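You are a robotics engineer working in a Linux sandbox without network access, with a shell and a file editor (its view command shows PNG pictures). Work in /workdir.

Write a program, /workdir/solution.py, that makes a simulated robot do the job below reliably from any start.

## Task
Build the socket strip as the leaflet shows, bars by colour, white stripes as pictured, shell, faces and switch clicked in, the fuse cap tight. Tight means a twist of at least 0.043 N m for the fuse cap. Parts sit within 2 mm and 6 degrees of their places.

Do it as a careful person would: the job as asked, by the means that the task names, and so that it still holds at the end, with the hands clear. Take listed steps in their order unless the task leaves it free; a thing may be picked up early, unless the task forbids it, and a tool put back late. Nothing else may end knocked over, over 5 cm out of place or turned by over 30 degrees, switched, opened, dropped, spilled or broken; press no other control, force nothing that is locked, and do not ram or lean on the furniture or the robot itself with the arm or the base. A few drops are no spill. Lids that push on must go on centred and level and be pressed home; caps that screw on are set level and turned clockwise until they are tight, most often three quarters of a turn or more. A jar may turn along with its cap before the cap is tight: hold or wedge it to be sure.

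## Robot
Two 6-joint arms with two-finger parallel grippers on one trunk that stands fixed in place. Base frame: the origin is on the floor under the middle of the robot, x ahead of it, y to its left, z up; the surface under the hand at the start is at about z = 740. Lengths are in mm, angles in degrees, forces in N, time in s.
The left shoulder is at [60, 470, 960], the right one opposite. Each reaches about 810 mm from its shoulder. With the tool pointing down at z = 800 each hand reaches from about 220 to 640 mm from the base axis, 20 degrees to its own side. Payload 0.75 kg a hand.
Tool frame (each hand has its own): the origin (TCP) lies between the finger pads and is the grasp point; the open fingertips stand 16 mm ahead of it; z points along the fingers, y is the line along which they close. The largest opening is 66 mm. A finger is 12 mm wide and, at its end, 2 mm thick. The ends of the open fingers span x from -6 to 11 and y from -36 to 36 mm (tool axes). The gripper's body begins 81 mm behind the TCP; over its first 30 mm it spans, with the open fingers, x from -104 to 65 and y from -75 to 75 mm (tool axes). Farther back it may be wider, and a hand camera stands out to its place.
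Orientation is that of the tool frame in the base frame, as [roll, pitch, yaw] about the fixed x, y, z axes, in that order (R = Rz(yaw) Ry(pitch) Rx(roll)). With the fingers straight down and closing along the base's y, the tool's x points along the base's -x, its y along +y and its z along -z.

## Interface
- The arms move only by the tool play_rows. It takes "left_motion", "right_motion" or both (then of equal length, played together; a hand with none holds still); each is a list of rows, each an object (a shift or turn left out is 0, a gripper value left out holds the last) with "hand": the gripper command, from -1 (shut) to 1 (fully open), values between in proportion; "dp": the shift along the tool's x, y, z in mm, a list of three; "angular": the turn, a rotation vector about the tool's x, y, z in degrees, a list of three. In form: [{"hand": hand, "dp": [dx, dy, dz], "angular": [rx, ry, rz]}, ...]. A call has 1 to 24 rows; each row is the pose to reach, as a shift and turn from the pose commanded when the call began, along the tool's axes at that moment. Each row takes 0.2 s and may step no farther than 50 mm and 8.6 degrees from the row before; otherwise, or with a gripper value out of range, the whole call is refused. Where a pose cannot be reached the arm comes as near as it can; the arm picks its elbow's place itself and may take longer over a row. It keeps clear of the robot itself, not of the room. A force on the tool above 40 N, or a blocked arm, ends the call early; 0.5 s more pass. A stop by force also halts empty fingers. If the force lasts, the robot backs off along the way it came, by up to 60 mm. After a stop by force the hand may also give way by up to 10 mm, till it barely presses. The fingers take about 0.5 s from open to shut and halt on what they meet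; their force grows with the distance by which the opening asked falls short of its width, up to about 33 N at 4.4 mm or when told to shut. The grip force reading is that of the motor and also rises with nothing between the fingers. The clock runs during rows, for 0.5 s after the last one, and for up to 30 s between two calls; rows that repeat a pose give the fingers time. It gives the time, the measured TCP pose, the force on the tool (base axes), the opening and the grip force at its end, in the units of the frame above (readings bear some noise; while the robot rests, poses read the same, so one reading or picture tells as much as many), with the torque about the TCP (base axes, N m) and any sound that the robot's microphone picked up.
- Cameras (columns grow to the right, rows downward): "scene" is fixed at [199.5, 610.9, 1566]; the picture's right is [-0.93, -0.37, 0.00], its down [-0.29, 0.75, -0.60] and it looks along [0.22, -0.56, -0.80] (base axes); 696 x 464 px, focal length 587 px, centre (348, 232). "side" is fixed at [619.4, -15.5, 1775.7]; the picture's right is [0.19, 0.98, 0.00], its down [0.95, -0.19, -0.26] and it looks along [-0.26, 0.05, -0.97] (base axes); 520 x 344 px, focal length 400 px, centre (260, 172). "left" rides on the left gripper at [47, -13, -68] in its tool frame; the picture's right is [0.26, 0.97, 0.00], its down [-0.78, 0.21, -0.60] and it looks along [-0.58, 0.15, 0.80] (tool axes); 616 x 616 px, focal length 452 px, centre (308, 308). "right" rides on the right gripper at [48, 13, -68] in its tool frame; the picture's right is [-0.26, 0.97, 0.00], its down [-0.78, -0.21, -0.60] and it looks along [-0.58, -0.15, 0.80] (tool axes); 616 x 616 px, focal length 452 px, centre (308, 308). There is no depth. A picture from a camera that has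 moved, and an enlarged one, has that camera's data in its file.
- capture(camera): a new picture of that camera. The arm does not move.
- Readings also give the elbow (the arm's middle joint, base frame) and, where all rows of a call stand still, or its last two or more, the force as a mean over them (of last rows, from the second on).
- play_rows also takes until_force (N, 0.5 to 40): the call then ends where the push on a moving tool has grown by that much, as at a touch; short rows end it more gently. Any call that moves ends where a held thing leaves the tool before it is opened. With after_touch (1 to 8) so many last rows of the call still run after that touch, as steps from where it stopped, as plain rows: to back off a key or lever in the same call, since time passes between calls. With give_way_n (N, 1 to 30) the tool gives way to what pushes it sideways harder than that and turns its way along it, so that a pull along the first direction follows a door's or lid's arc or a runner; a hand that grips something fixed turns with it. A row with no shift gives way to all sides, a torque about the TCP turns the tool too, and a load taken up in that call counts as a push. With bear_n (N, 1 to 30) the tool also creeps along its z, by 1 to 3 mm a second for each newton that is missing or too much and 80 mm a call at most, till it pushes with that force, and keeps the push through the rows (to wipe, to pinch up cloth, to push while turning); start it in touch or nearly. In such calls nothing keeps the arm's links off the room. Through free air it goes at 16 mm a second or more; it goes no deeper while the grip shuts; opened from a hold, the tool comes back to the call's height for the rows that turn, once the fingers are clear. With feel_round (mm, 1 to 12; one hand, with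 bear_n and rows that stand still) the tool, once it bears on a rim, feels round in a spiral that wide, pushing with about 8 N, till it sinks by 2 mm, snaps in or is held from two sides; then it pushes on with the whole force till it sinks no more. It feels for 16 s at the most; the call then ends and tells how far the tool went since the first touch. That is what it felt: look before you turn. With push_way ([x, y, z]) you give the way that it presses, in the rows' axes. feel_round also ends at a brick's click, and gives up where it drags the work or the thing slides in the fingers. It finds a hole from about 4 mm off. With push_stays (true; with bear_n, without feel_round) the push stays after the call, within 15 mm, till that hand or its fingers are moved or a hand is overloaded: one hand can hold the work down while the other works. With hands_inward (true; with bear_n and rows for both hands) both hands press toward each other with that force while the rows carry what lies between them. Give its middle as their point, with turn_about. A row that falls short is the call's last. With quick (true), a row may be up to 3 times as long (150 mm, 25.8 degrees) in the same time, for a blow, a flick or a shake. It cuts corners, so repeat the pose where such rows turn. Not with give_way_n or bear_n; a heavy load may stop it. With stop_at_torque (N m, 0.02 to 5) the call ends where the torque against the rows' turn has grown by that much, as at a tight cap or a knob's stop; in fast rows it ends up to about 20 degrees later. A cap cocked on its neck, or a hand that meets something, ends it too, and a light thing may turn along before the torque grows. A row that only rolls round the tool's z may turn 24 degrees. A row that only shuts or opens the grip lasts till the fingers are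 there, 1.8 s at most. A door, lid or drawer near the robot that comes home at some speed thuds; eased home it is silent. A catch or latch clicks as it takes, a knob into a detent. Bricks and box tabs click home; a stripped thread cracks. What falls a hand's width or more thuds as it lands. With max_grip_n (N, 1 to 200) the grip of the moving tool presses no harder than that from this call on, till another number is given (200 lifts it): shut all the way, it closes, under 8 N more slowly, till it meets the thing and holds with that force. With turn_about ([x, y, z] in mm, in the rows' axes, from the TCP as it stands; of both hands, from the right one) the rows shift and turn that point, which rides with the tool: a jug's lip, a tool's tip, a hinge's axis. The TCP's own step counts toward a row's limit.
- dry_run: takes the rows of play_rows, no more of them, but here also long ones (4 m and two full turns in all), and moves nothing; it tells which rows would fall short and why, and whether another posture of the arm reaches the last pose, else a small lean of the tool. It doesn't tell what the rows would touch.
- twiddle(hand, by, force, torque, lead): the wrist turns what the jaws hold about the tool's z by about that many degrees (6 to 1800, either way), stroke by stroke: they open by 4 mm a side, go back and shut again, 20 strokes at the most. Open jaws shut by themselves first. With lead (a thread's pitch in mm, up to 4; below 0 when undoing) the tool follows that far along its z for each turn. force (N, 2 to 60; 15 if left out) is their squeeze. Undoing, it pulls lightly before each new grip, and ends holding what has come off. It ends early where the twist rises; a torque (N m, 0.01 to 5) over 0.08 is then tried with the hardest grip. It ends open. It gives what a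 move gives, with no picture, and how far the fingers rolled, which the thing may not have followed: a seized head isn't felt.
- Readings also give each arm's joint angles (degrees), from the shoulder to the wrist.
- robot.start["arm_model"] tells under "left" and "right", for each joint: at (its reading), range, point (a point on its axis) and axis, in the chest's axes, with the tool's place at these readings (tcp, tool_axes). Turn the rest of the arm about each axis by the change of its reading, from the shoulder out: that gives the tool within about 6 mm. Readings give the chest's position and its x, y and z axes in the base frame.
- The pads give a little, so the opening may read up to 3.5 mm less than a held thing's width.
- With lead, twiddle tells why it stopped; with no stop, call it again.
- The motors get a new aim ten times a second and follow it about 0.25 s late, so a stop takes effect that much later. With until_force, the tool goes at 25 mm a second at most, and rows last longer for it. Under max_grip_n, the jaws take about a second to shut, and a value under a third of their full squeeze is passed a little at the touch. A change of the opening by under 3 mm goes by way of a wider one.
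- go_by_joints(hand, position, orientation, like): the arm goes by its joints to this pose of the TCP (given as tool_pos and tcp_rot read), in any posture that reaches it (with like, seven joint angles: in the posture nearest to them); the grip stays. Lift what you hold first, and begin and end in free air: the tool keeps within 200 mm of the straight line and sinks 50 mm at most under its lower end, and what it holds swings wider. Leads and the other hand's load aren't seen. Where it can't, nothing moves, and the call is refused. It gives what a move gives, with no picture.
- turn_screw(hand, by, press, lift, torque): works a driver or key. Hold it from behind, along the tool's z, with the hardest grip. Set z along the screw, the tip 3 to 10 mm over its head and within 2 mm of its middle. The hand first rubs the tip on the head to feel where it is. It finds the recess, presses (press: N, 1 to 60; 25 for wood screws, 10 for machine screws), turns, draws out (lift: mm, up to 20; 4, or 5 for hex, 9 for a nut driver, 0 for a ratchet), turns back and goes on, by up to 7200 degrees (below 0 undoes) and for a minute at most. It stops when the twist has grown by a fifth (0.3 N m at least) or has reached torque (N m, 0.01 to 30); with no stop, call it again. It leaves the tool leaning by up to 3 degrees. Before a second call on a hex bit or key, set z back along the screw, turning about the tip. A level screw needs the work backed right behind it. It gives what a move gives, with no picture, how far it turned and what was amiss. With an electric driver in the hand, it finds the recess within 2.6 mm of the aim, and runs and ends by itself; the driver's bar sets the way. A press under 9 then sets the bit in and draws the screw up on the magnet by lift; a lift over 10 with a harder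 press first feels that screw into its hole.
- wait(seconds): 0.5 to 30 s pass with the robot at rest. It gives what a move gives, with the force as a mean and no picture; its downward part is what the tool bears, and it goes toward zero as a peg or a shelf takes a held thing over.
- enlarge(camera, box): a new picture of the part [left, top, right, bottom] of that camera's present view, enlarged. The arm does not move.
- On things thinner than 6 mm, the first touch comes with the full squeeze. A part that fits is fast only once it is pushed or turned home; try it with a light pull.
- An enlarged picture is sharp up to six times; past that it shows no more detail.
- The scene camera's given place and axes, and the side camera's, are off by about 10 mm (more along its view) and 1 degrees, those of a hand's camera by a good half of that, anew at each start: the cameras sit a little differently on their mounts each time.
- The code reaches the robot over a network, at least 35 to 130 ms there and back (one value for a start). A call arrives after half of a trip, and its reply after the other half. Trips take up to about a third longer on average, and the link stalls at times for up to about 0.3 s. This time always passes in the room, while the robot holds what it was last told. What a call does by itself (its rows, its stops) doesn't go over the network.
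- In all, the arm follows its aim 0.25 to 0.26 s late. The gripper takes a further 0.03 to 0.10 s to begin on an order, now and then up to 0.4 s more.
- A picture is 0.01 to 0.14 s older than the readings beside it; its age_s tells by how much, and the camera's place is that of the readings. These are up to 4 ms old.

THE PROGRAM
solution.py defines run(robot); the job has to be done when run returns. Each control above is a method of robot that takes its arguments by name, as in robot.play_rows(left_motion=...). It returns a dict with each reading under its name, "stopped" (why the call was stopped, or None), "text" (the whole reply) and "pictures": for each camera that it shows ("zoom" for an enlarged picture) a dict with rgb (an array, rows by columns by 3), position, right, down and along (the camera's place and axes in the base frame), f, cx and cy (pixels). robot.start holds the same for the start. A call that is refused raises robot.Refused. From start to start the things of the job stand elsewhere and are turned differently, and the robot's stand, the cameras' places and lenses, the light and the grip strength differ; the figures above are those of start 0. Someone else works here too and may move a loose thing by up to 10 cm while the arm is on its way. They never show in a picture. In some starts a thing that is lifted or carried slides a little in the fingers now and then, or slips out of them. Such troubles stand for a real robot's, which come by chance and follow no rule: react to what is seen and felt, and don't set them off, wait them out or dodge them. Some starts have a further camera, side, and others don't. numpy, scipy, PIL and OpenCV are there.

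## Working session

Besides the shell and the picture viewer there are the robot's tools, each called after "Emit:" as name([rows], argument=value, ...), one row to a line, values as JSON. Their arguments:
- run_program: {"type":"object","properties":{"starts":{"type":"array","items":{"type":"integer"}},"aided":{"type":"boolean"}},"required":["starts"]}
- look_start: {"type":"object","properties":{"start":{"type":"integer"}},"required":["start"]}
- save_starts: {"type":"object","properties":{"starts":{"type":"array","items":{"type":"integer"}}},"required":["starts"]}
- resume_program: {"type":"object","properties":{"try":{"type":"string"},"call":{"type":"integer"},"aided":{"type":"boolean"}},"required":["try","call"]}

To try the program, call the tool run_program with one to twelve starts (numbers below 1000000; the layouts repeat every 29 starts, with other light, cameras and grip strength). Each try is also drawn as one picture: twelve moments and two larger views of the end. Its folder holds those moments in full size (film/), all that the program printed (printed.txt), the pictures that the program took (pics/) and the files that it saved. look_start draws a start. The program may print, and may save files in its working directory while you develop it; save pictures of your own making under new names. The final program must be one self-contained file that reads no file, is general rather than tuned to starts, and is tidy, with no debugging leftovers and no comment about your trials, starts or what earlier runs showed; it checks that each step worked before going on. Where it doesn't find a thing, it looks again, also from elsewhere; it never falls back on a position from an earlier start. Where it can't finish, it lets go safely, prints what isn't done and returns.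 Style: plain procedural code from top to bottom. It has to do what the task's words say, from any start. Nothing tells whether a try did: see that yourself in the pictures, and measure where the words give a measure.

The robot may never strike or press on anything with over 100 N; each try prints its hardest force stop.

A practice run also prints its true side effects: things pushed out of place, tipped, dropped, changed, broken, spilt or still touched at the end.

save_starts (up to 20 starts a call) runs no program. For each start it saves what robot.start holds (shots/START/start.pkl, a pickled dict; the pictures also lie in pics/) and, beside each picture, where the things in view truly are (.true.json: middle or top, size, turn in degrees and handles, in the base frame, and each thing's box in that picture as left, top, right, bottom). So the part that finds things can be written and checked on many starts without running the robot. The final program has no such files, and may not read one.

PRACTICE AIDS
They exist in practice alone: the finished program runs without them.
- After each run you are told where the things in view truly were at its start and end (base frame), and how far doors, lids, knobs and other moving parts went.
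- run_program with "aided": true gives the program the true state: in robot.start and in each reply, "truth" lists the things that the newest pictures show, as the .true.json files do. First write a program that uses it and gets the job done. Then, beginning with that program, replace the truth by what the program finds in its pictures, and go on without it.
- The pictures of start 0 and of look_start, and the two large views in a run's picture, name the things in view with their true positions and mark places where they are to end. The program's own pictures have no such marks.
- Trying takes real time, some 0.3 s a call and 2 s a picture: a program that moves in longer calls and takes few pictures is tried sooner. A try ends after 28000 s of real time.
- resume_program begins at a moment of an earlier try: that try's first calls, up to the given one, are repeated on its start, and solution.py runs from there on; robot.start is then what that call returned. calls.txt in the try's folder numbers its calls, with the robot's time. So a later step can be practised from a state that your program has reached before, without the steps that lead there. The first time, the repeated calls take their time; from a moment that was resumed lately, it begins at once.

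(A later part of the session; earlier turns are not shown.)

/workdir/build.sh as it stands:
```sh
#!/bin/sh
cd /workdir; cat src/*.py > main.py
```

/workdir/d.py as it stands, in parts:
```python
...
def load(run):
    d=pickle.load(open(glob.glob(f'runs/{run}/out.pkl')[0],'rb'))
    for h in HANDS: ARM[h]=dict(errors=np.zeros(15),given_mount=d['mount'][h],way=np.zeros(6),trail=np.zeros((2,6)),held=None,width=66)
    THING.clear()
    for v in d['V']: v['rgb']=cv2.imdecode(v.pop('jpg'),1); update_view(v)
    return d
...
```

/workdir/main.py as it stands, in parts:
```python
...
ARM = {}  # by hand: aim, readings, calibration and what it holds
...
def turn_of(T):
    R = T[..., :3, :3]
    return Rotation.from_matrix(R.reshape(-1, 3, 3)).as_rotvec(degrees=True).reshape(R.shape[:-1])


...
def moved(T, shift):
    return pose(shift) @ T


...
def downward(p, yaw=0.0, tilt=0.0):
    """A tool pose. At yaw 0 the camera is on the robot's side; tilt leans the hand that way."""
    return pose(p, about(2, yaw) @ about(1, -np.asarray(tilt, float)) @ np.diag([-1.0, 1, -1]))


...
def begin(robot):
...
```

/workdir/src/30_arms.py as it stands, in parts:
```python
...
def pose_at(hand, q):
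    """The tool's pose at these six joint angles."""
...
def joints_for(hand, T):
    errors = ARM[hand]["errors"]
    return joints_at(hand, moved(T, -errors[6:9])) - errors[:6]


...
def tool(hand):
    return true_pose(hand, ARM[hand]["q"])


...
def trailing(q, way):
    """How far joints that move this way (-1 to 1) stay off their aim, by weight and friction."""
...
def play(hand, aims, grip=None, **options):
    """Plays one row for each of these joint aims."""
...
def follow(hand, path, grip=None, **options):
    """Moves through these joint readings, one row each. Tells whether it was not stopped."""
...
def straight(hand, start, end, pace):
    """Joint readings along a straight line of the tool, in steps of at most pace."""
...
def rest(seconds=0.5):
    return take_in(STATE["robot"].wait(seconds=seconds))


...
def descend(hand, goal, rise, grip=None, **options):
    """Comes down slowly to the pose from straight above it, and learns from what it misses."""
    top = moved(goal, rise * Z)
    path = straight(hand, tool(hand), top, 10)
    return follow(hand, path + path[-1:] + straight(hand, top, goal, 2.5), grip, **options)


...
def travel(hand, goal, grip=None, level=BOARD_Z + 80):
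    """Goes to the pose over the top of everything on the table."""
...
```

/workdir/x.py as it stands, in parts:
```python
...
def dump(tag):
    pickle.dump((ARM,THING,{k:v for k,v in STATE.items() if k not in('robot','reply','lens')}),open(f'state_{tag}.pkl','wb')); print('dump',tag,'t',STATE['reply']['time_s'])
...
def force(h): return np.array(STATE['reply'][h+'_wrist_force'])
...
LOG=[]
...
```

Emit:
resume_program(try="016_start9", call=144, aided=true)

```text
start 9: the program crashed; ended at 390 s after 48 calls; force stops 0; side effects: st top is still touched; picture: runs/017_start9/film.png
truly, at the start (base frame, mm): lower shell middle [459.0, 70.0, 762.0], turned -90.0 degrees; brown contact bar middle [309.0, 287.0, 764.0], turned -90.0 degrees; green contact bar middle [344.0, 287.0, 764.0], turned -90.0 degrees; blue contact bar middle [379.0, 287.0, 764.0], turned -90.0 degrees; power inlet middle [535.0, 182.0, 763.0], turned 34.0 degrees; fuse holder middle [301.0, 149.0, 773.0], turned -42.0 degrees; ceramic fuse middle [307.0, -100.0, 769.0], turned -90.0 degrees; safety shutter middle [276.0, -362.0, 749.0], turned 129.0 degrees; safety shutter middle [280.0, 54.0, 757.0], turned 167.0 degrees; safety shutter middle [258.0, -181.0, 752.0], turned -11.0 degrees; upper shell middle [364.0, 70.0, 762.0], turned -90.0 degrees; switch button middle [631.0, -39.0, 752.0], turned -86.0 degrees; fuse cap middle [284.0, -262.0, 747.0], turned -156.0 degrees; socket face middle [449.0, -110.0, 758.0], turned -90.0 degrees; socket face middle [477.0, -192.0, 758.0], turned -34.0 degrees; socket face middle [557.0, -170.0, 758.0], turned 104.0 degrees
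truly, at the end (base frame, mm): lower shell middle [451.0, 83.0, 762.0], turned -89.0 degrees; brown contact bar middle [437.0, 38.0, 765.0], turned -89.0 degrees; green contact bar middle [452.0, 38.0, 765.0], turned -89.0 degrees; blue contact bar middle [464.0, 38.0, 765.0], turned -89.0 degrees; power inlet middle [449.0, 202.0, 766.0], turned -89.0 degrees; fuse holder middle [449.0, 155.0, 771.0], turned -89.0 degrees; ceramic fuse middle [307.0, -100.0, 769.0], turned -90.0 degrees; safety shutter middle [276.0, -362.0, 749.0], turned 129.0 degrees; safety shutter middle [280.0, 54.0, 757.0], turned 167.0 degrees; safety shutter middle [256.0, -180.0, 752.0], turned -4.0 degrees; upper shell middle [448.0, 61.0, 782.0], turned -91.0 degrees; switch button middle [631.0, -39.0, 752.0], turned -86.0 degrees; fuse cap middle [284.0, -262.0, 747.0], turned -156.0 degrees; socket face middle [449.0, -110.0, 758.0], turned -90.0 degrees; socket face middle [477.0, -192.0, 758.0], turned -34.0 degrees; socket face middle [557.0, -170.0, 758.0], turned 104.0 degrees
  0.2] [-0.1  0.  -0.1] sd [0.1 0.  0.1 0.1 0.1 0. ]
  [2] look holder 0.39 [-0.1 -0.1 -0.1] [ 0.2 -0.1 -0.8] sd [0.  0.  0.1 0.1 0.1 0.5]
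holder top [-81.9   0.   47.8]
0.0001587583461671713 [[ -1.    0.    0.  -51.8]
 [  0.    1.    0.    0. ]
 [  0.    0.   -1.   28. ]]
  [3] pregrasp upper 0.68 [-0.3 -0.5  0.3] [-0.1  0.1 -0.1] sd [0.1 0.1 0.2 0.1 0.3 0. ]
   at grasp [-1.2 -0.5 -0. ]
   closed 55.1 56.0 33.4 [-1.2 -0.5 -0.2]
  [4] in hand upper 0.62 [-0.9 -0.1 -0. ] [-0.   0.1  0.3] sd [0.  0.1 0.1 0.1 0.3 0. ]
   settled [ 0.8 -0.1 27. ] [ 0.  -0.3  0.2] [ 0.8 -0.1 -0.4]
   try [-2.8 -1.  20.8] [-0.3  0.6 -0.2] [-3.4  2.8  1.6]
  [5] in hand upper 0.65 [-0.1 -0.3  0.2] [0.1 0.1 0. ] sd [0.  0.1 0.1 0.1 0.3 0. ]
   down 15 [-0.9  0.2 20.8] [ 0.1  0.1 -0.2] [-1.9  3.1  8.3]
   down 8 [ 3.   1.6 19.6] [ 0.6 -0.6 -0.1] [-2.4  0.8 11.6]
   down 3 [ 9.2  1.3 17.7] [ 1.2 -1.4 -0.3] [-1.8 -2.8 13.3]
   down -2 [15.4  0.1  9.4] [ 1.2 -2.  -0.9] [-0.1 -5.6  7.6]
  [6] in hand upper 0.26 [0. 0. 0.] [-0.  0.  0.] sd [0.  0.1 0.1 0.1 0.3 0. ]
   truth lower shell [452.0, 76.0, 762.0] -89.0 0 [751.0, 773.0]
   truth fuse holder [450.0, 153.0, 777.0] -91.0 48 [754.0, 799.0]
   truth upper shell [450.0, 61.0, 788.0] -90.0 2 [772.0, 803.0]
dump down t 368.1
[13.  -2.6  2.6] [ 1.  -1.3 -1.6] [ 0.6 -6.4  5.2]
bear 10 [13.8 -1.6  1.4] [ 1.3 -1.5 -1.5] [-0.3 -3.7 12. ]
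bear 20 [13.9 -1.2  1.2] [ 1.5 -1.6 -1.5] [-3.5 -2.3 20.2]
bear 30 [14.2 -0.6  1.2] [ 1.7 -1.7 -1.5] [-10.4   4.7  31.3]
   truth lower shell [450.0, 83.0, 762.0] -89.0 0 [751.0, 773.0]
   truth fuse holder [449.0, 155.0, 771.0] -90.0 71 [754.0, 787.0]
   truth upper shell [447.0, 62.0, 782.0] -91.0 2 [768.0, 796.0]
      * stopped in row 1 (left hand): the force on the tool changed by as much as was asked; the commanded pose now lies on the row's line, as far along as the tool got
stop [14.3 -0.6  1.1] [ 1.7 -1.7 -1.5] [ 0.  -0.5  1.6]
Traceback (most recent call last):
  File "solution.py", line 37, in run
    play(h,[arm['q']-trailing(arm['q'],0)]*2); print('neutral',*err())
                     ~~~~~~~~^^^^^^^^^^^^
  File "/workdir/main.py", line 388, in trailing
    return sag - way * friction
           ~~~~^~~~~~~~~~~~~~~~
TypeError: unsupported operand type(s) for -: 'list' and 'list'
```

```bash
cd /workdir; cat runs/017_start9/printed.txt | head -40 | cut -c1-250
```

```text
      * stopped in row 1 (left hand): the force on the tool changed by as much as was asked; the commanded pose now lies on the row's line, as far along as the tool got
synced? stopped in row 1 (left hand): the force on the tool changed by as much as was asked; the commanded pose now lies on the row's line, as far along as the tool got
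  [1] look lower 0.48 [-0.4 -0.1  0.2] [-0.1  0.  -0.1] sd [0.1 0.  0.1 0.1 0.1 0. ]
  [2] look holder 0.39 [-0.1 -0.1 -0.1] [ 0.2 -0.1 -0.8] sd [0.  0.  0.1 0.1 0.1 0.5]
holder top [-81.9   0.   47.8]
0.0001587583461671713 [[ -1.    0.    0.  -51.8]
 [  0.    1.    0.    0. ]
 [  0.    0.   -1.   28. ]]
  [3] pregrasp upper 0.68 [-0.3 -0.5  0.3] [-0.1  0.1 -0.1] sd [0.1 0.1 0.2 0.1 0.3 0. ]
   at grasp [-1.2 -0.5 -0. ]
   closed 55.1 56.0 33.4 [-1.2 -0.5 -0.2]
  [4] in hand upper 0.62 [-0.9 -0.1 -0. ] [-0.   0.1  0.3] sd [0.  0.1 0.1 0.1 0.3 0. ]
   settled [ 0.8 -0.1 27. ] [ 0.  -0.3  0.2] [ 0.8 -0.1 -0.4]
   try [-2.8 -1.  20.8] [-0.3  0.6 -0.2] [-3.4  2.8  1.6]
  [5] in hand upper 0.65 [-0.1 -0.3  0.2] [0.1 0.1 0. ] sd [0.  0.1 0.1 0.1 0.3 0. ]
   down 15 [-0.9  0.2 20.8] [ 0.1  0.1 -0.2] [-1.9  3.1  8.3]
   down 8 [ 3.   1.6 19.6] [ 0.6 -0.6 -0.1] [-2.4  0.8 11.6]
   down 3 [ 9.2  1.3 17.7] [ 1.2 -1.4 -0.3] [-1.8 -2.8 13.3]
   down -2 [15.4  0.1  9.4] [ 1.2 -2.  -0.9] [-0.1 -5.6  7.6]
  [6] in hand upper 0.26 [0. 0. 0.] [-0.  0.  0.] sd [0.  0.1 0.1 0.1 0.3 0. ]
   truth lower shell [452.0, 76.0, 762.0] -89.0 0 [751.0, 773.0]
   truth fuse holder [450.0, 153.0, 777.0] -91.0 48 [754.0, 799.0]
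   truth upper shell [450.0, 61.0, 788.0] -90.0 2 [772.0, 803.0]
dump down t 368.1
[13.  -2.6  2.6] [ 1.  -1.3 -1.6] [ 0.6 -6.4  5.2]
bear 10 [13.8 -1.6  1.4] [ 1.3 -1.5 -1.5] [-0.3 -3.7 12. ]
bear 20 [13.9 -1.2  1.2] [ 1.5 -1.6 -1.5] [-3.5 -2.3 20.2]
bear 30 [14.2 -0.6  1.2] [ 1.7 -1.7 -1.5] [-10.4   4.7  31.3]
   truth lower shell [450.0, 83.0, 762.0] -89.0 0 [751.0, 773.0]
   truth fuse holder [449.0, 155.0, 771.0] -90.0 71 [754.0, 787.0]
   truth upper shell [447.0, 62.0, 782.0] -91.0 2 [768.0, 796.0]
      * stopped in row 1 (left hand): the force on the tool changed by as much as was asked; the commanded pose now lies on the row's line, as far along as the tool got
stop [14.3 -0.6  1.1] [ 1.7 -1.7 -1.5] [ 0.  -0.5  1.6]
Traceback (most recent call last):
  File "solution.py", line 37, in run
    play(h,[arm['q']-trailing(arm['q'],0)]*2); print('neutral',*err())
```

```bash
cd /workdir; sed -i 's/    return sag - way \* friction/    return np.array(sag) - way * np.array(friction)/' src/30_arms.py; ./build.sh
cat > solution.py <<'E'
import sys; sys.path.insert(0,'/workdir')
from x import *
np.set_printoptions(precision=2,suppress=True,linewidth=200)
def run(robot):
    begin(robot); h='left'; arm=ARM[h]
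    g=downward([455,125,840],-90)
    travel(h,moved(g,20*Z)); descend(h,g,8)
    for rep in range(3):
        q0=arm['q'].copy(); base=q0-trailing(q0,np.array([0,1,0,0,0,0])); base[1]=arm['aim'][1]
        play(h,[base]*2); print('centred',arm['q']-q0)
        for k in range(1,5):
            play(h,[base+np.array([0,.3*k,0,0,0,0])]); print('  sh',arm['q']-q0)
        base=arm['aim'].copy(); q0=arm['q'].copy(); j=(2,4,0)[rep]; out=[]
        for d in list(np.arange(.1,1.25,.1))+list(np.arange(1.0,-1.05,-.1)):
            play(h,[base+np.eye(6)[j]*d]); out.append((d,)+tuple(arm['q']-q0))
        out=np.array(out); print('ramp joint',j); print(out[:,0]); print(out[:,1+j]); print('others ptp',np.ptp(out[:,1:],axis=0))
        descend(h,g,8)
    pickle.dump(LOG,open('log.pkl','wb'))
E
python - <<'E'
import sys; sys.path.insert(0,'/workdir')
from x import *
np.set_printoptions(precision=2,suppress=True,linewidth=200)
L=pickle.load(open('runs/017_start9/log.pkl','rb'))
for l in L[3:16]: print(l['q'],(l['q']-l['aim'])-trailing(l['q'],0),l['F'])
def jac(h,q):
    T=pose_at(h,q); U=pose_at(h,q+np.eye(6)*1e-3)
    return np.c_[(U[:,:3,3]-T[:3,3])/1000,np.radians(turn_of(U@inv(T)))]/np.radians(1e-3)
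tau=np.array([jac(l['hand'],l['q'])@np.r_[l['F'],l['M']] for l in L[3:]]); d=np.array([(l['q']-l['aim'])-trailing(l['q'],0) for l in L[3:]])
for j in range(6):
    c=np.polyfit(d[:,j],tau[:,j],1); print(j,'Nm/deg',c,'res',np.std(np.polyval(c,d[:,j])-tau[:,j]).round(3),'range',np.ptp(d[:,j]).round(2))
E
```

```text
[40.1  28.11 90.52 -1.15 61.36  6.05] [ 0.23 -1.26  0.57  0.05 -0.72 -0.57] [-3.7  1.9  0.3]
[39.78 28.53 89.98  0.79 62.37 11.92] [ 0.19 -1.18  0.4   0.19 -0.62 -0.25] [-3.1  2.1  0.9]
[ 48.11  32.46  89.74   0.43  58.62 -39.71] [-0.17 -1.21 -0.31  0.12 -0.55  0.32] [ 0.9 -0.7  1. ]
[ 47.97  34.96  90.67   0.89  55.37 -40.24] [ 0.2  -1.24 -0.    0.03 -0.64  0.04] [-0.1 -0.5  0.6]
[ 47.94  35.49  90.01   0.65  56.37 -39.61] [-0.1  -1.03 -0.39  0.2  -0.11  0.12] [-0.4  0.1  1.8]
[ 48.21  37.21  90.34   0.6   54.53 -39.73] [-0.11 -0.97 -0.43 -0.2   0.1   0.73] [-0.2  0.2  1.3]
[ 48.19  37.2   90.42   0.67  54.39 -39.9 ] [-0.14 -0.99 -0.35 -0.12 -0.04  0.55] [ 2.1 -1.7  6.8]
[ 48.16  33.68  89.28   0.5   59.35 -39.88] [ 0.31  0.84  0.21 -0.14 -0.07  0.54] [-0.7  0.  -4.3]
[ 40.45  40.52  70.17   0.72  70.73 -46.29] [ 0.05 -1.43  0.39 -0.15 -0.55  0.51] [-0.1 -0.2 -0.2]
[ 40.65  42.76  69.81   0.55  69.15 -46.85] [-0.18 -0.81 -0.65  0.07  0.18  0.26] [ 0.9  0.4 -0.6]
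[ 40.55  42.84  69.88   0.87  68.86 -46.76] [ 0.24 -0.74 -0.7   0.04 -0.1   0.14] [ 0.9 -0.8  0. ]
[ 40.59  42.98  69.78   0.45  69.59 -46.95] [ 0.02 -0.57 -0.87  0.06  0.48  0.24] [-0.5  0.4 -0.8]
[ 40.56  42.85  69.61   0.86  69.25 -46.65] [-0.01 -0.58 -1.18  0.07  0.42  0.06] [0.  0.3 0.2]
0 Nm/deg [1.41 0.06] res 0.313 range 2.82
1 Nm/deg [3.06 1.23] res 1.704 range 3.06
2 Nm/deg [2.34 0.36] res 1.126 range 2.52
3 Nm/deg [ 0.98 -0.02] res 0.206 range 1.76
4 Nm/deg [ 1.11 -0.08] res 0.619 range 1.78
5 Nm/deg [ 0.18 -0.02] res 0.067 range 1.72
```

Emit:
run_program(starts=[9])

```text
start 9: the program ran to its end; ended at 107 s after 119 calls; force stops 0; side effects: none; picture: runs/018_start9/film.png
truly, at the start (base frame, mm): lower shell middle [459.0, 70.0, 762.0], turned -90.0 degrees; brown contact bar middle [309.0, 287.0, 764.0], turned -90.0 degrees; green contact bar middle [344.0, 287.0, 764.0], turned -90.0 degrees; blue contact bar middle [379.0, 287.0, 764.0], turned -90.0 degrees; power inlet middle [535.0, 182.0, 763.0], turned 34.0 degrees; fuse holder middle [301.0, 149.0, 773.0], turned -42.0 degrees; ceramic fuse middle [307.0, -100.0, 769.0], turned -90.0 degrees; safety shutter middle [276.0, -362.0, 749.0], turned 129.0 degrees; safety shutter middle [280.0, 54.0, 757.0], turned 167.0 degrees; safety shutter middle [258.0, -181.0, 752.0], turned -11.0 degrees; upper shell middle [364.0, 70.0, 762.0], turned -90.0 degrees; switch button middle [631.0, -39.0, 752.0], turned -86.0 degrees; fuse cap middle [284.0, -262.0, 747.0], turned -156.0 degrees; socket face middle [449.0, -110.0, 758.0], turned -90.0 degrees; socket face middle [477.0, -192.0, 758.0], turned -34.0 degrees; socket face middle [557.0, -170.0, 758.0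], turned 104.0 degrees
truly, at the end (base frame, mm): lower shell middle [459.0, 70.0, 762.0], turned -90.0 degrees; brown contact bar middle [309.0, 287.0, 764.0], turned -90.0 degrees; green contact bar middle [344.0, 287.0, 764.0], turned -90.0 degrees; blue contact bar middle [379.0, 287.0, 764.0], turned -90.0 degrees; power inlet middle [535.0, 182.0, 763.0], turned 34.0 degrees; fuse holder middle [301.0, 149.0, 773.0], turned -42.0 degrees; ceramic fuse middle [307.0, -100.0, 769.0], turned -90.0 degrees; safety shutter middle [276.0, -362.0, 749.0], turned 129.0 degrees; safety shutter middle [280.0, 54.0, 757.0], turned 167.0 degrees; safety shutter middle [258.0, -181.0, 752.0], turned -11.0 degrees; upper shell middle [364.0, 70.0, 762.0], turned -90.0 degrees; switch button middle [631.0, -39.0, 752.0], turned -86.0 degrees; fuse cap middle [284.0, -262.0, 747.0], turned -156.0 degrees; socket face middle [449.0, -110.0, 758.0], turned -90.0 degrees; socket face middle [477.0, -192.0, 758.0], turned -34.0 degrees; socket face middle [557.0, -170.0, 758.0], turned 104.0 degrees
centred [-0.02  0.06  0.04 -0.16  0.04 -0.06]
  sh [ 0.03  0.09  0.09 -0.22 -0.27  0.01]
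  sh [ 0.06  0.48  0.06 -0.19  0.01  0.03]
  sh [ 0.04  0.62 -0.01 -0.18 -0.19  0.  ]
  sh [ 0.02  0.81  0.12 -0.12 -0.3  -0.04]
ramp joint 2
[ 0.1  0.2  0.3  0.4  0.5  0.6  0.7  0.8  0.9  1.   1.1  1.2  1.   0.9  0.8  0.7  0.6  0.5  0.4  0.3  0.2  0.1  0.  -0.1 -0.2 -0.3 -0.4 -0.5 -0.6 -0.7 -0.8 -0.9 -1. ]
[ 0.07 -0.12 -0.01 -0.03 -0.07 -0.    0.16  0.35  0.46  0.56  0.62  0.73  0.76  0.85  0.85  0.52  0.58  0.21  0.11 -0.15 -0.19 -0.14 -0.13 -0.19 -0.37 -0.52 -0.77 -0.76 -0.76 -0.87 -0.95 -1.24 -1.09]
others ptp [0.09 0.77 2.09 0.23 0.88 0.12]
centred [ 0.04  0.03 -0.02 -0.25  0.32  0.12]
  sh [ 0.04  0.01  0.04 -0.22 -0.14  0.12]
  sh [ 0.03  0.66 -0.05 -0.21  0.22  0.11]
  sh [ 0.03  0.66 -0.02 -0.18 -0.22  0.1 ]
  sh [ 0.03  1.31 -0.21 -0.17  0.24  0.11]
ramp joint 4
[ 0.1  0.2  0.3  0.4  0.5  0.6  0.7  0.8  0.9  1.   1.1  1.2  1.   0.9  0.8  0.7  0.6  0.5  0.4  0.3  0.2  0.1  0.  -0.1 -0.2 -0.3 -0.4 -0.5 -0.6 -0.7 -0.8 -0.9 -1. ]
[ 0.01 -0.18  0.05  0.05  0.05  0.27  0.67  0.67  0.66  0.66  0.67  0.94  0.94  0.93  0.95  1.1   1.02  0.93  0.16  0.13  0.12  0.12  0.29  0.08  0.08  0.09 -0.83 -0.58 -0.37 -1.   -1.18 -1.16 -1.05]
others ptp [0.09 0.34 0.41 0.27 2.27 0.17]
centred [-0.    0.15 -0.03 -0.24  0.08 -0.02]
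  sh [-0.02  0.21 -0.01 -0.15 -0.21 -0.07]
  sh [-0.02  0.71 -0.04 -0.19 -0.12 -0.04]
  sh [-0.02  0.71  0.   -0.18 -0.3  -0.05]
  sh [ 0.    1.16  0.02 -0.14 -0.27 -0.04]
ramp joint 0
[ 0.1  0.2  0.3  0.4  0.5  0.6  0.7  0.8  0.9  1.   1.1  1.2  1.   0.9  0.8  0.7  0.6  0.5  0.4  0.3  0.2  0.1  0.  -0.1 -0.2 -0.3 -0.4 -0.5 -0.6 -0.7 -0.8 -0.9 -1. ]
[ 0.03  0.04  0.06  0.2   0.29  0.42  0.43  0.55  0.7   0.76  0.83  0.98  1.    1.    1.    1.    0.96  0.68  0.63  0.54  0.45  0.39  0.39  0.38  0.18  0.05 -0.04 -0.12 -0.34 -0.46 -0.44 -0.56 -0.7 ]
others ptp [1.7  0.35 0.36 0.32 0.67 0.26]
```

```bash
cd /workdir; cat runs/018_start9/printed.txt
```

```text
centred [-0.02  0.06  0.04 -0.16  0.04 -0.06]
  sh [ 0.03  0.09  0.09 -0.22 -0.27  0.01]
  sh [ 0.06  0.48  0.06 -0.19  0.01  0.03]
  sh [ 0.04  0.62 -0.01 -0.18 -0.19  0.  ]
  sh [ 0.02  0.81  0.12 -0.12 -0.3  -0.04]
ramp joint 2
[ 0.1  0.2  0.3  0.4  0.5  0.6  0.7  0.8  0.9  1.   1.1  1.2  1.   0.9  0.8  0.7  0.6  0.5  0.4  0.3  0.2  0.1  0.  -0.1 -0.2 -0.3 -0.4 -0.5 -0.6 -0.7 -0.8 -0.9 -1. ]
[ 0.07 -0.12 -0.01 -0.03 -0.07 -0.    0.16  0.35  0.46  0.56  0.62  0.73  0.76  0.85  0.85  0.52  0.58  0.21  0.11 -0.15 -0.19 -0.14 -0.13 -0.19 -0.37 -0.52 -0.77 -0.76 -0.76 -0.87 -0.95 -1.24 -1.09]
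others ptp [0.09 0.77 2.09 0.23 0.88 0.12]
centred [ 0.04  0.03 -0.02 -0.25  0.32  0.12]
  sh [ 0.04  0.01  0.04 -0.22 -0.14  0.12]
  sh [ 0.03  0.66 -0.05 -0.21  0.22  0.11]
  sh [ 0.03  0.66 -0.02 -0.18 -0.22  0.1 ]
  sh [ 0.03  1.31 -0.21 -0.17  0.24  0.11]
ramp joint 4
[ 0.1  0.2  0.3  0.4  0.5  0.6  0.7  0.8  0.9  1.   1.1  1.2  1.   0.9  0.8  0.7  0.6  0.5  0.4  0.3  0.2  0.1  0.  -0.1 -0.2 -0.3 -0.4 -0.5 -0.6 -0.7 -0.8 -0.9 -1. ]
[ 0.01 -0.18  0.05  0.05  0.05  0.27  0.67  0.67  0.66  0.66  0.67  0.94  0.94  0.93  0.95  1.1   1.02  0.93  0.16  0.13  0.12  0.12  0.29  0.08  0.08  0.09 -0.83 -0.58 -0.37 -1.   -1.18 -1.16 -1.05]
others ptp [0.09 0.34 0.41 0.27 2.27 0.17]
centred [-0.    0.15 -0.03 -0.24  0.08 -0.02]
  sh [-0.02  0.21 -0.01 -0.15 -0.21 -0.07]
  sh [-0.02  0.71 -0.04 -0.19 -0.12 -0.04]
  sh [-0.02  0.71  0.   -0.18 -0.3  -0.05]
  sh [ 0.    1.16  0.02 -0.14 -0.27 -0.04]
ramp joint 0
[ 0.1  0.2  0.3  0.4  0.5  0.6  0.7  0.8  0.9  1.   1.1  1.2  1.   0.9  0.8  0.7  0.6  0.5  0.4  0.3  0.2  0.1  0.  -0.1 -0.2 -0.3 -0.4 -0.5 -0.6 -0.7 -0.8 -0.9 -1. ]
[ 0.03  0.04  0.06  0.2   0.29  0.42  0.43  0.55  0.7   0.76  0.83  0.98  1.    1.    1.    1.    0.96  0.68  0.63  0.54  0.45  0.39  0.39  0.38  0.18  0.05 -0.04 -0.12 -0.34 -0.46 -0.44 -0.56 -0.7 ]
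others ptp [1.7  0.35 0.36 0.32 0.67 0.26]
```

```bash
cd /workdir; cat > solution.py <<'E'
import sys; sys.path.insert(0,'/workdir')
from x import *
np.set_printoptions(precision=2,suppress=True,linewidth=200)
def jac(h,q):
    T=pose_at(h,q); U=pose_at(h,q+np.eye(6)*1e-3)
    return np.c_[(U[:,:3,3]-T[:3,3])/1000,np.radians(turn_of(U@inv(T)))]/np.radians(1e-3)
def run(robot):
    begin(robot); h='left'; arm=ARM[h]
    g=downward([450,300,790],-50,20)
    travel(h,moved(g,20*Z),0); descend(h,g,8)
    q0=arm['q'].copy(); base=q0-trailing(q0,0)
    print('wait',np.array([(rest(.5),arm['q']-q0)[1] for k in range(8)])[:,[2,4]].T)
    for n in(1,2,5): print('still',n,np.array([(play(h,[base]*n),arm['q']-q0)[1] for k in range(10)])[:,[2,4]].T)
    for z in range(785,745,-3):
        follow(h,[joints_for(h,moved(g,(z-790)*Z))])
        if tool(h)[2,3]>z+6: break
    print('contact',tool(h)[:3,3],force(h)); del LOG[:]
    base=arm['aim']+np.array([0,1.5,.6,0,.5,0]); rng=np.random.default_rng(0)
    for k in range(24): play(h,[base+rng.uniform(-1,1,6)*[.6,1,.7,.7,.7,.7]]*3)
    tau=np.array([jac(l['hand'],l['q'])@np.r_[l['F'],l['M']] for l in LOG]); d=np.array([(l['q']-l['aim'])-trailing(l['q'],0) for l in LOG])
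    for j in range(6):
        c=np.polyfit(d[:,j],tau[:,j],1); print(j,'Nm/deg',c,'res',np.std(np.polyval(c,d[:,j])-tau[:,j]).round(3),'range',np.ptp(d[:,j]).round(2))
    print(np.array([l['F'] for l in LOG]).T.round(0))
    follow(h,straight(h,tool(h),moved(g,40*Z),5))
E
```

```text
(no output)
```

Emit:
run_program(starts=[9])

```text
start 9: the program ran to its end; ended at 89 s after 74 calls; force stops 1, the hardest at 41 N; side effects: none; picture: runs/019_start9/film.png
truly, at the start (base frame, mm): lower shell middle [459.0, 70.0, 762.0], turned -90.0 degrees; brown contact bar middle [309.0, 287.0, 764.0], turned -90.0 degrees; green contact bar middle [344.0, 287.0, 764.0], turned -90.0 degrees; blue contact bar middle [379.0, 287.0, 764.0], turned -90.0 degrees; power inlet middle [535.0, 182.0, 763.0], turned 34.0 degrees; fuse holder middle [301.0, 149.0, 773.0], turned -42.0 degrees; ceramic fuse middle [307.0, -100.0, 769.0], turned -90.0 degrees; safety shutter middle [276.0, -362.0, 749.0], turned 129.0 degrees; safety shutter middle [280.0, 54.0, 757.0], turned 167.0 degrees; safety shutter middle [258.0, -181.0, 752.0], turned -11.0 degrees; upper shell middle [364.0, 70.0, 762.0], turned -90.0 degrees; switch button middle [631.0, -39.0, 752.0], turned -86.0 degrees; fuse cap middle [284.0, -262.0, 747.0], turned -156.0 degrees; socket face middle [449.0, -110.0, 758.0], turned -90.0 degrees; socket face middle [477.0, -192.0, 758.0], turned -34.0 degrees; socket face middle [557.0, -170.0, 758.0], turned 104.0 degrees
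truly, at the end (base frame, mm): lower shell middle [459.0, 70.0, 762.0], turned -90.0 degrees; brown contact bar middle [310.0, 287.0, 764.0], turned -90.0 degrees; green contact bar middle [345.0, 287.0, 764.0], turned -90.0 degrees; blue contact bar middle [380.0, 287.0, 764.0], turned -90.0 degrees; power inlet middle [536.0, 182.0, 763.0], turned 34.0 degrees; fuse holder middle [302.0, 149.0, 773.0], turned -42.0 degrees; ceramic fuse middle [307.0, -100.0, 769.0], turned -90.0 degrees; safety shutter middle [276.0, -362.0, 749.0], turned 129.0 degrees; safety shutter middle [280.0, 54.0, 757.0], turned 167.0 degrees; safety shutter middle [257.0, -181.0, 752.0], turned -9.0 degrees; upper shell middle [364.0, 70.0, 762.0], turned -90.0 degrees; switch button middle [631.0, -39.0, 752.0], turned -86.0 degrees; fuse cap middle [284.0, -262.0, 747.0], turned -156.0 degrees; socket face middle [449.0, -110.0, 758.0], turned -90.0 degrees; socket face middle [477.0, -192.0, 758.0], turned -34.0 degrees; socket face middle [557.0, -171.0, 758.0], turned 104.0 degrees
wait [[-0.02  0.    0.03  0.04  0.06  0.08  0.03  0.05]
 [ 0.05  0.02 -0.   -0.05 -0.07 -0.1  -0.02 -0.05]]
still 1 [[ 0.1   0.08  0.05  0.02  0.06  0.06  0.03  0.03 -0.    0.02]
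 [-0.07 -0.05 -0.02 -0.01 -0.08 -0.07 -0.06 -0.04 -0.05 -0.13]]
still 2 [[ 0.01 -0.01 -0.01 -0.06 -0.06 -0.09 -0.09 -0.09 -0.05 -0.05]
 [-0.13 -0.1  -0.1  -0.06 -0.04 -0.03 -0.02 -0.02 -0.11 -0.09]]
still 5 [[-0.05 -0.1  -0.1  -0.11 -0.11 -0.13 -0.14 -0.14 -0.14 -0.14]
 [-0.09 -0.03 -0.03 -0.03 -0.01 -0.   -0.   -0.    0.01  0.01]]
contact [450.7 301.3 768.2] [-14.    8.3  25.9]
      * stops so far: 1, the hardest at 41 N | stopped in row 3 (left hand): the force on the tool passed its limit at 41 N (the readings are from after the stop); the commanded pose is now the measured one
      * stops so far: 1, the hardest at 41 N
      * stops so far: 1, the hardest at 41 N
      * stops so far: 1, the hardest at 41 N
      * stops so far: 1, the hardest at 41 N
      * stops so far: 1, the hardest at 41 N
      * stops so far: 1, the hardest at 41 N
      * stops so far: 1, the hardest at 41 N
      * stops so far: 1, the hardest at 41 N
      * stops so far: 1, the hardest at 41 N
      * stops so far: 1, the hardest at 41 N
      * stops so far: 1, the hardest at 41 N
      * stops so far: 1, the hardest at 41 N
      * stops so far: 1, the hardest at 41 N
      * stops so far: 1, the hardest at 41 N
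      * stops so far: 1, the hardest at 41 N
      * stops so far: 1, the hardest at 41 N
      * stops so far: 1, the hardest at 41 N
      * stops so far: 1, the hardest at 41 N
      * stops so far: 1, the hardest at 41 N
      * stops so far: 1, the hardest at 41 N
      * stops so far: 1, the hardest at 41 N
      * stops so far: 1, the hardest at 41 N
0 Nm/deg [ 1.11 -0.33] res 0.434 range 1.14
1 Nm/deg [2.78 1.  ] res 2.185 range 1.82
2 Nm/deg [2.99 0.49] res 0.705 range 1.37
3 Nm/deg [0.14 0.04] res 0.158 range 1.69
4 Nm/deg [0.95 0.35] res 0.531 range 0.96
5 Nm/deg [-0.03  0.02] res 0.045 range 1.9
[[-14.   1.  -1. -12.  -3. -13.  -8. -11.  -6.  -6.  -9.  -9.  -9.  -6. -10. -12. -10. -14.  -8.  -2.  -4.  -8.  -8.  -5.]
 [  7.   0.   4.   7.   6.  10.   7.   8.   3.   3.   6.   4.   7.   7.   8.   9.   5.   9.   5.   4.   5.   7.   8.   7.]
 [ 29.   0.  14.  22.  23.  24.  33.  26.  28.  15.  16.  28.  31.  25.  30.  30.  36.  33.  29.  23.  24.  18.  23.  21.]]
      * stops so far: 1, the hardest at 41 N
```

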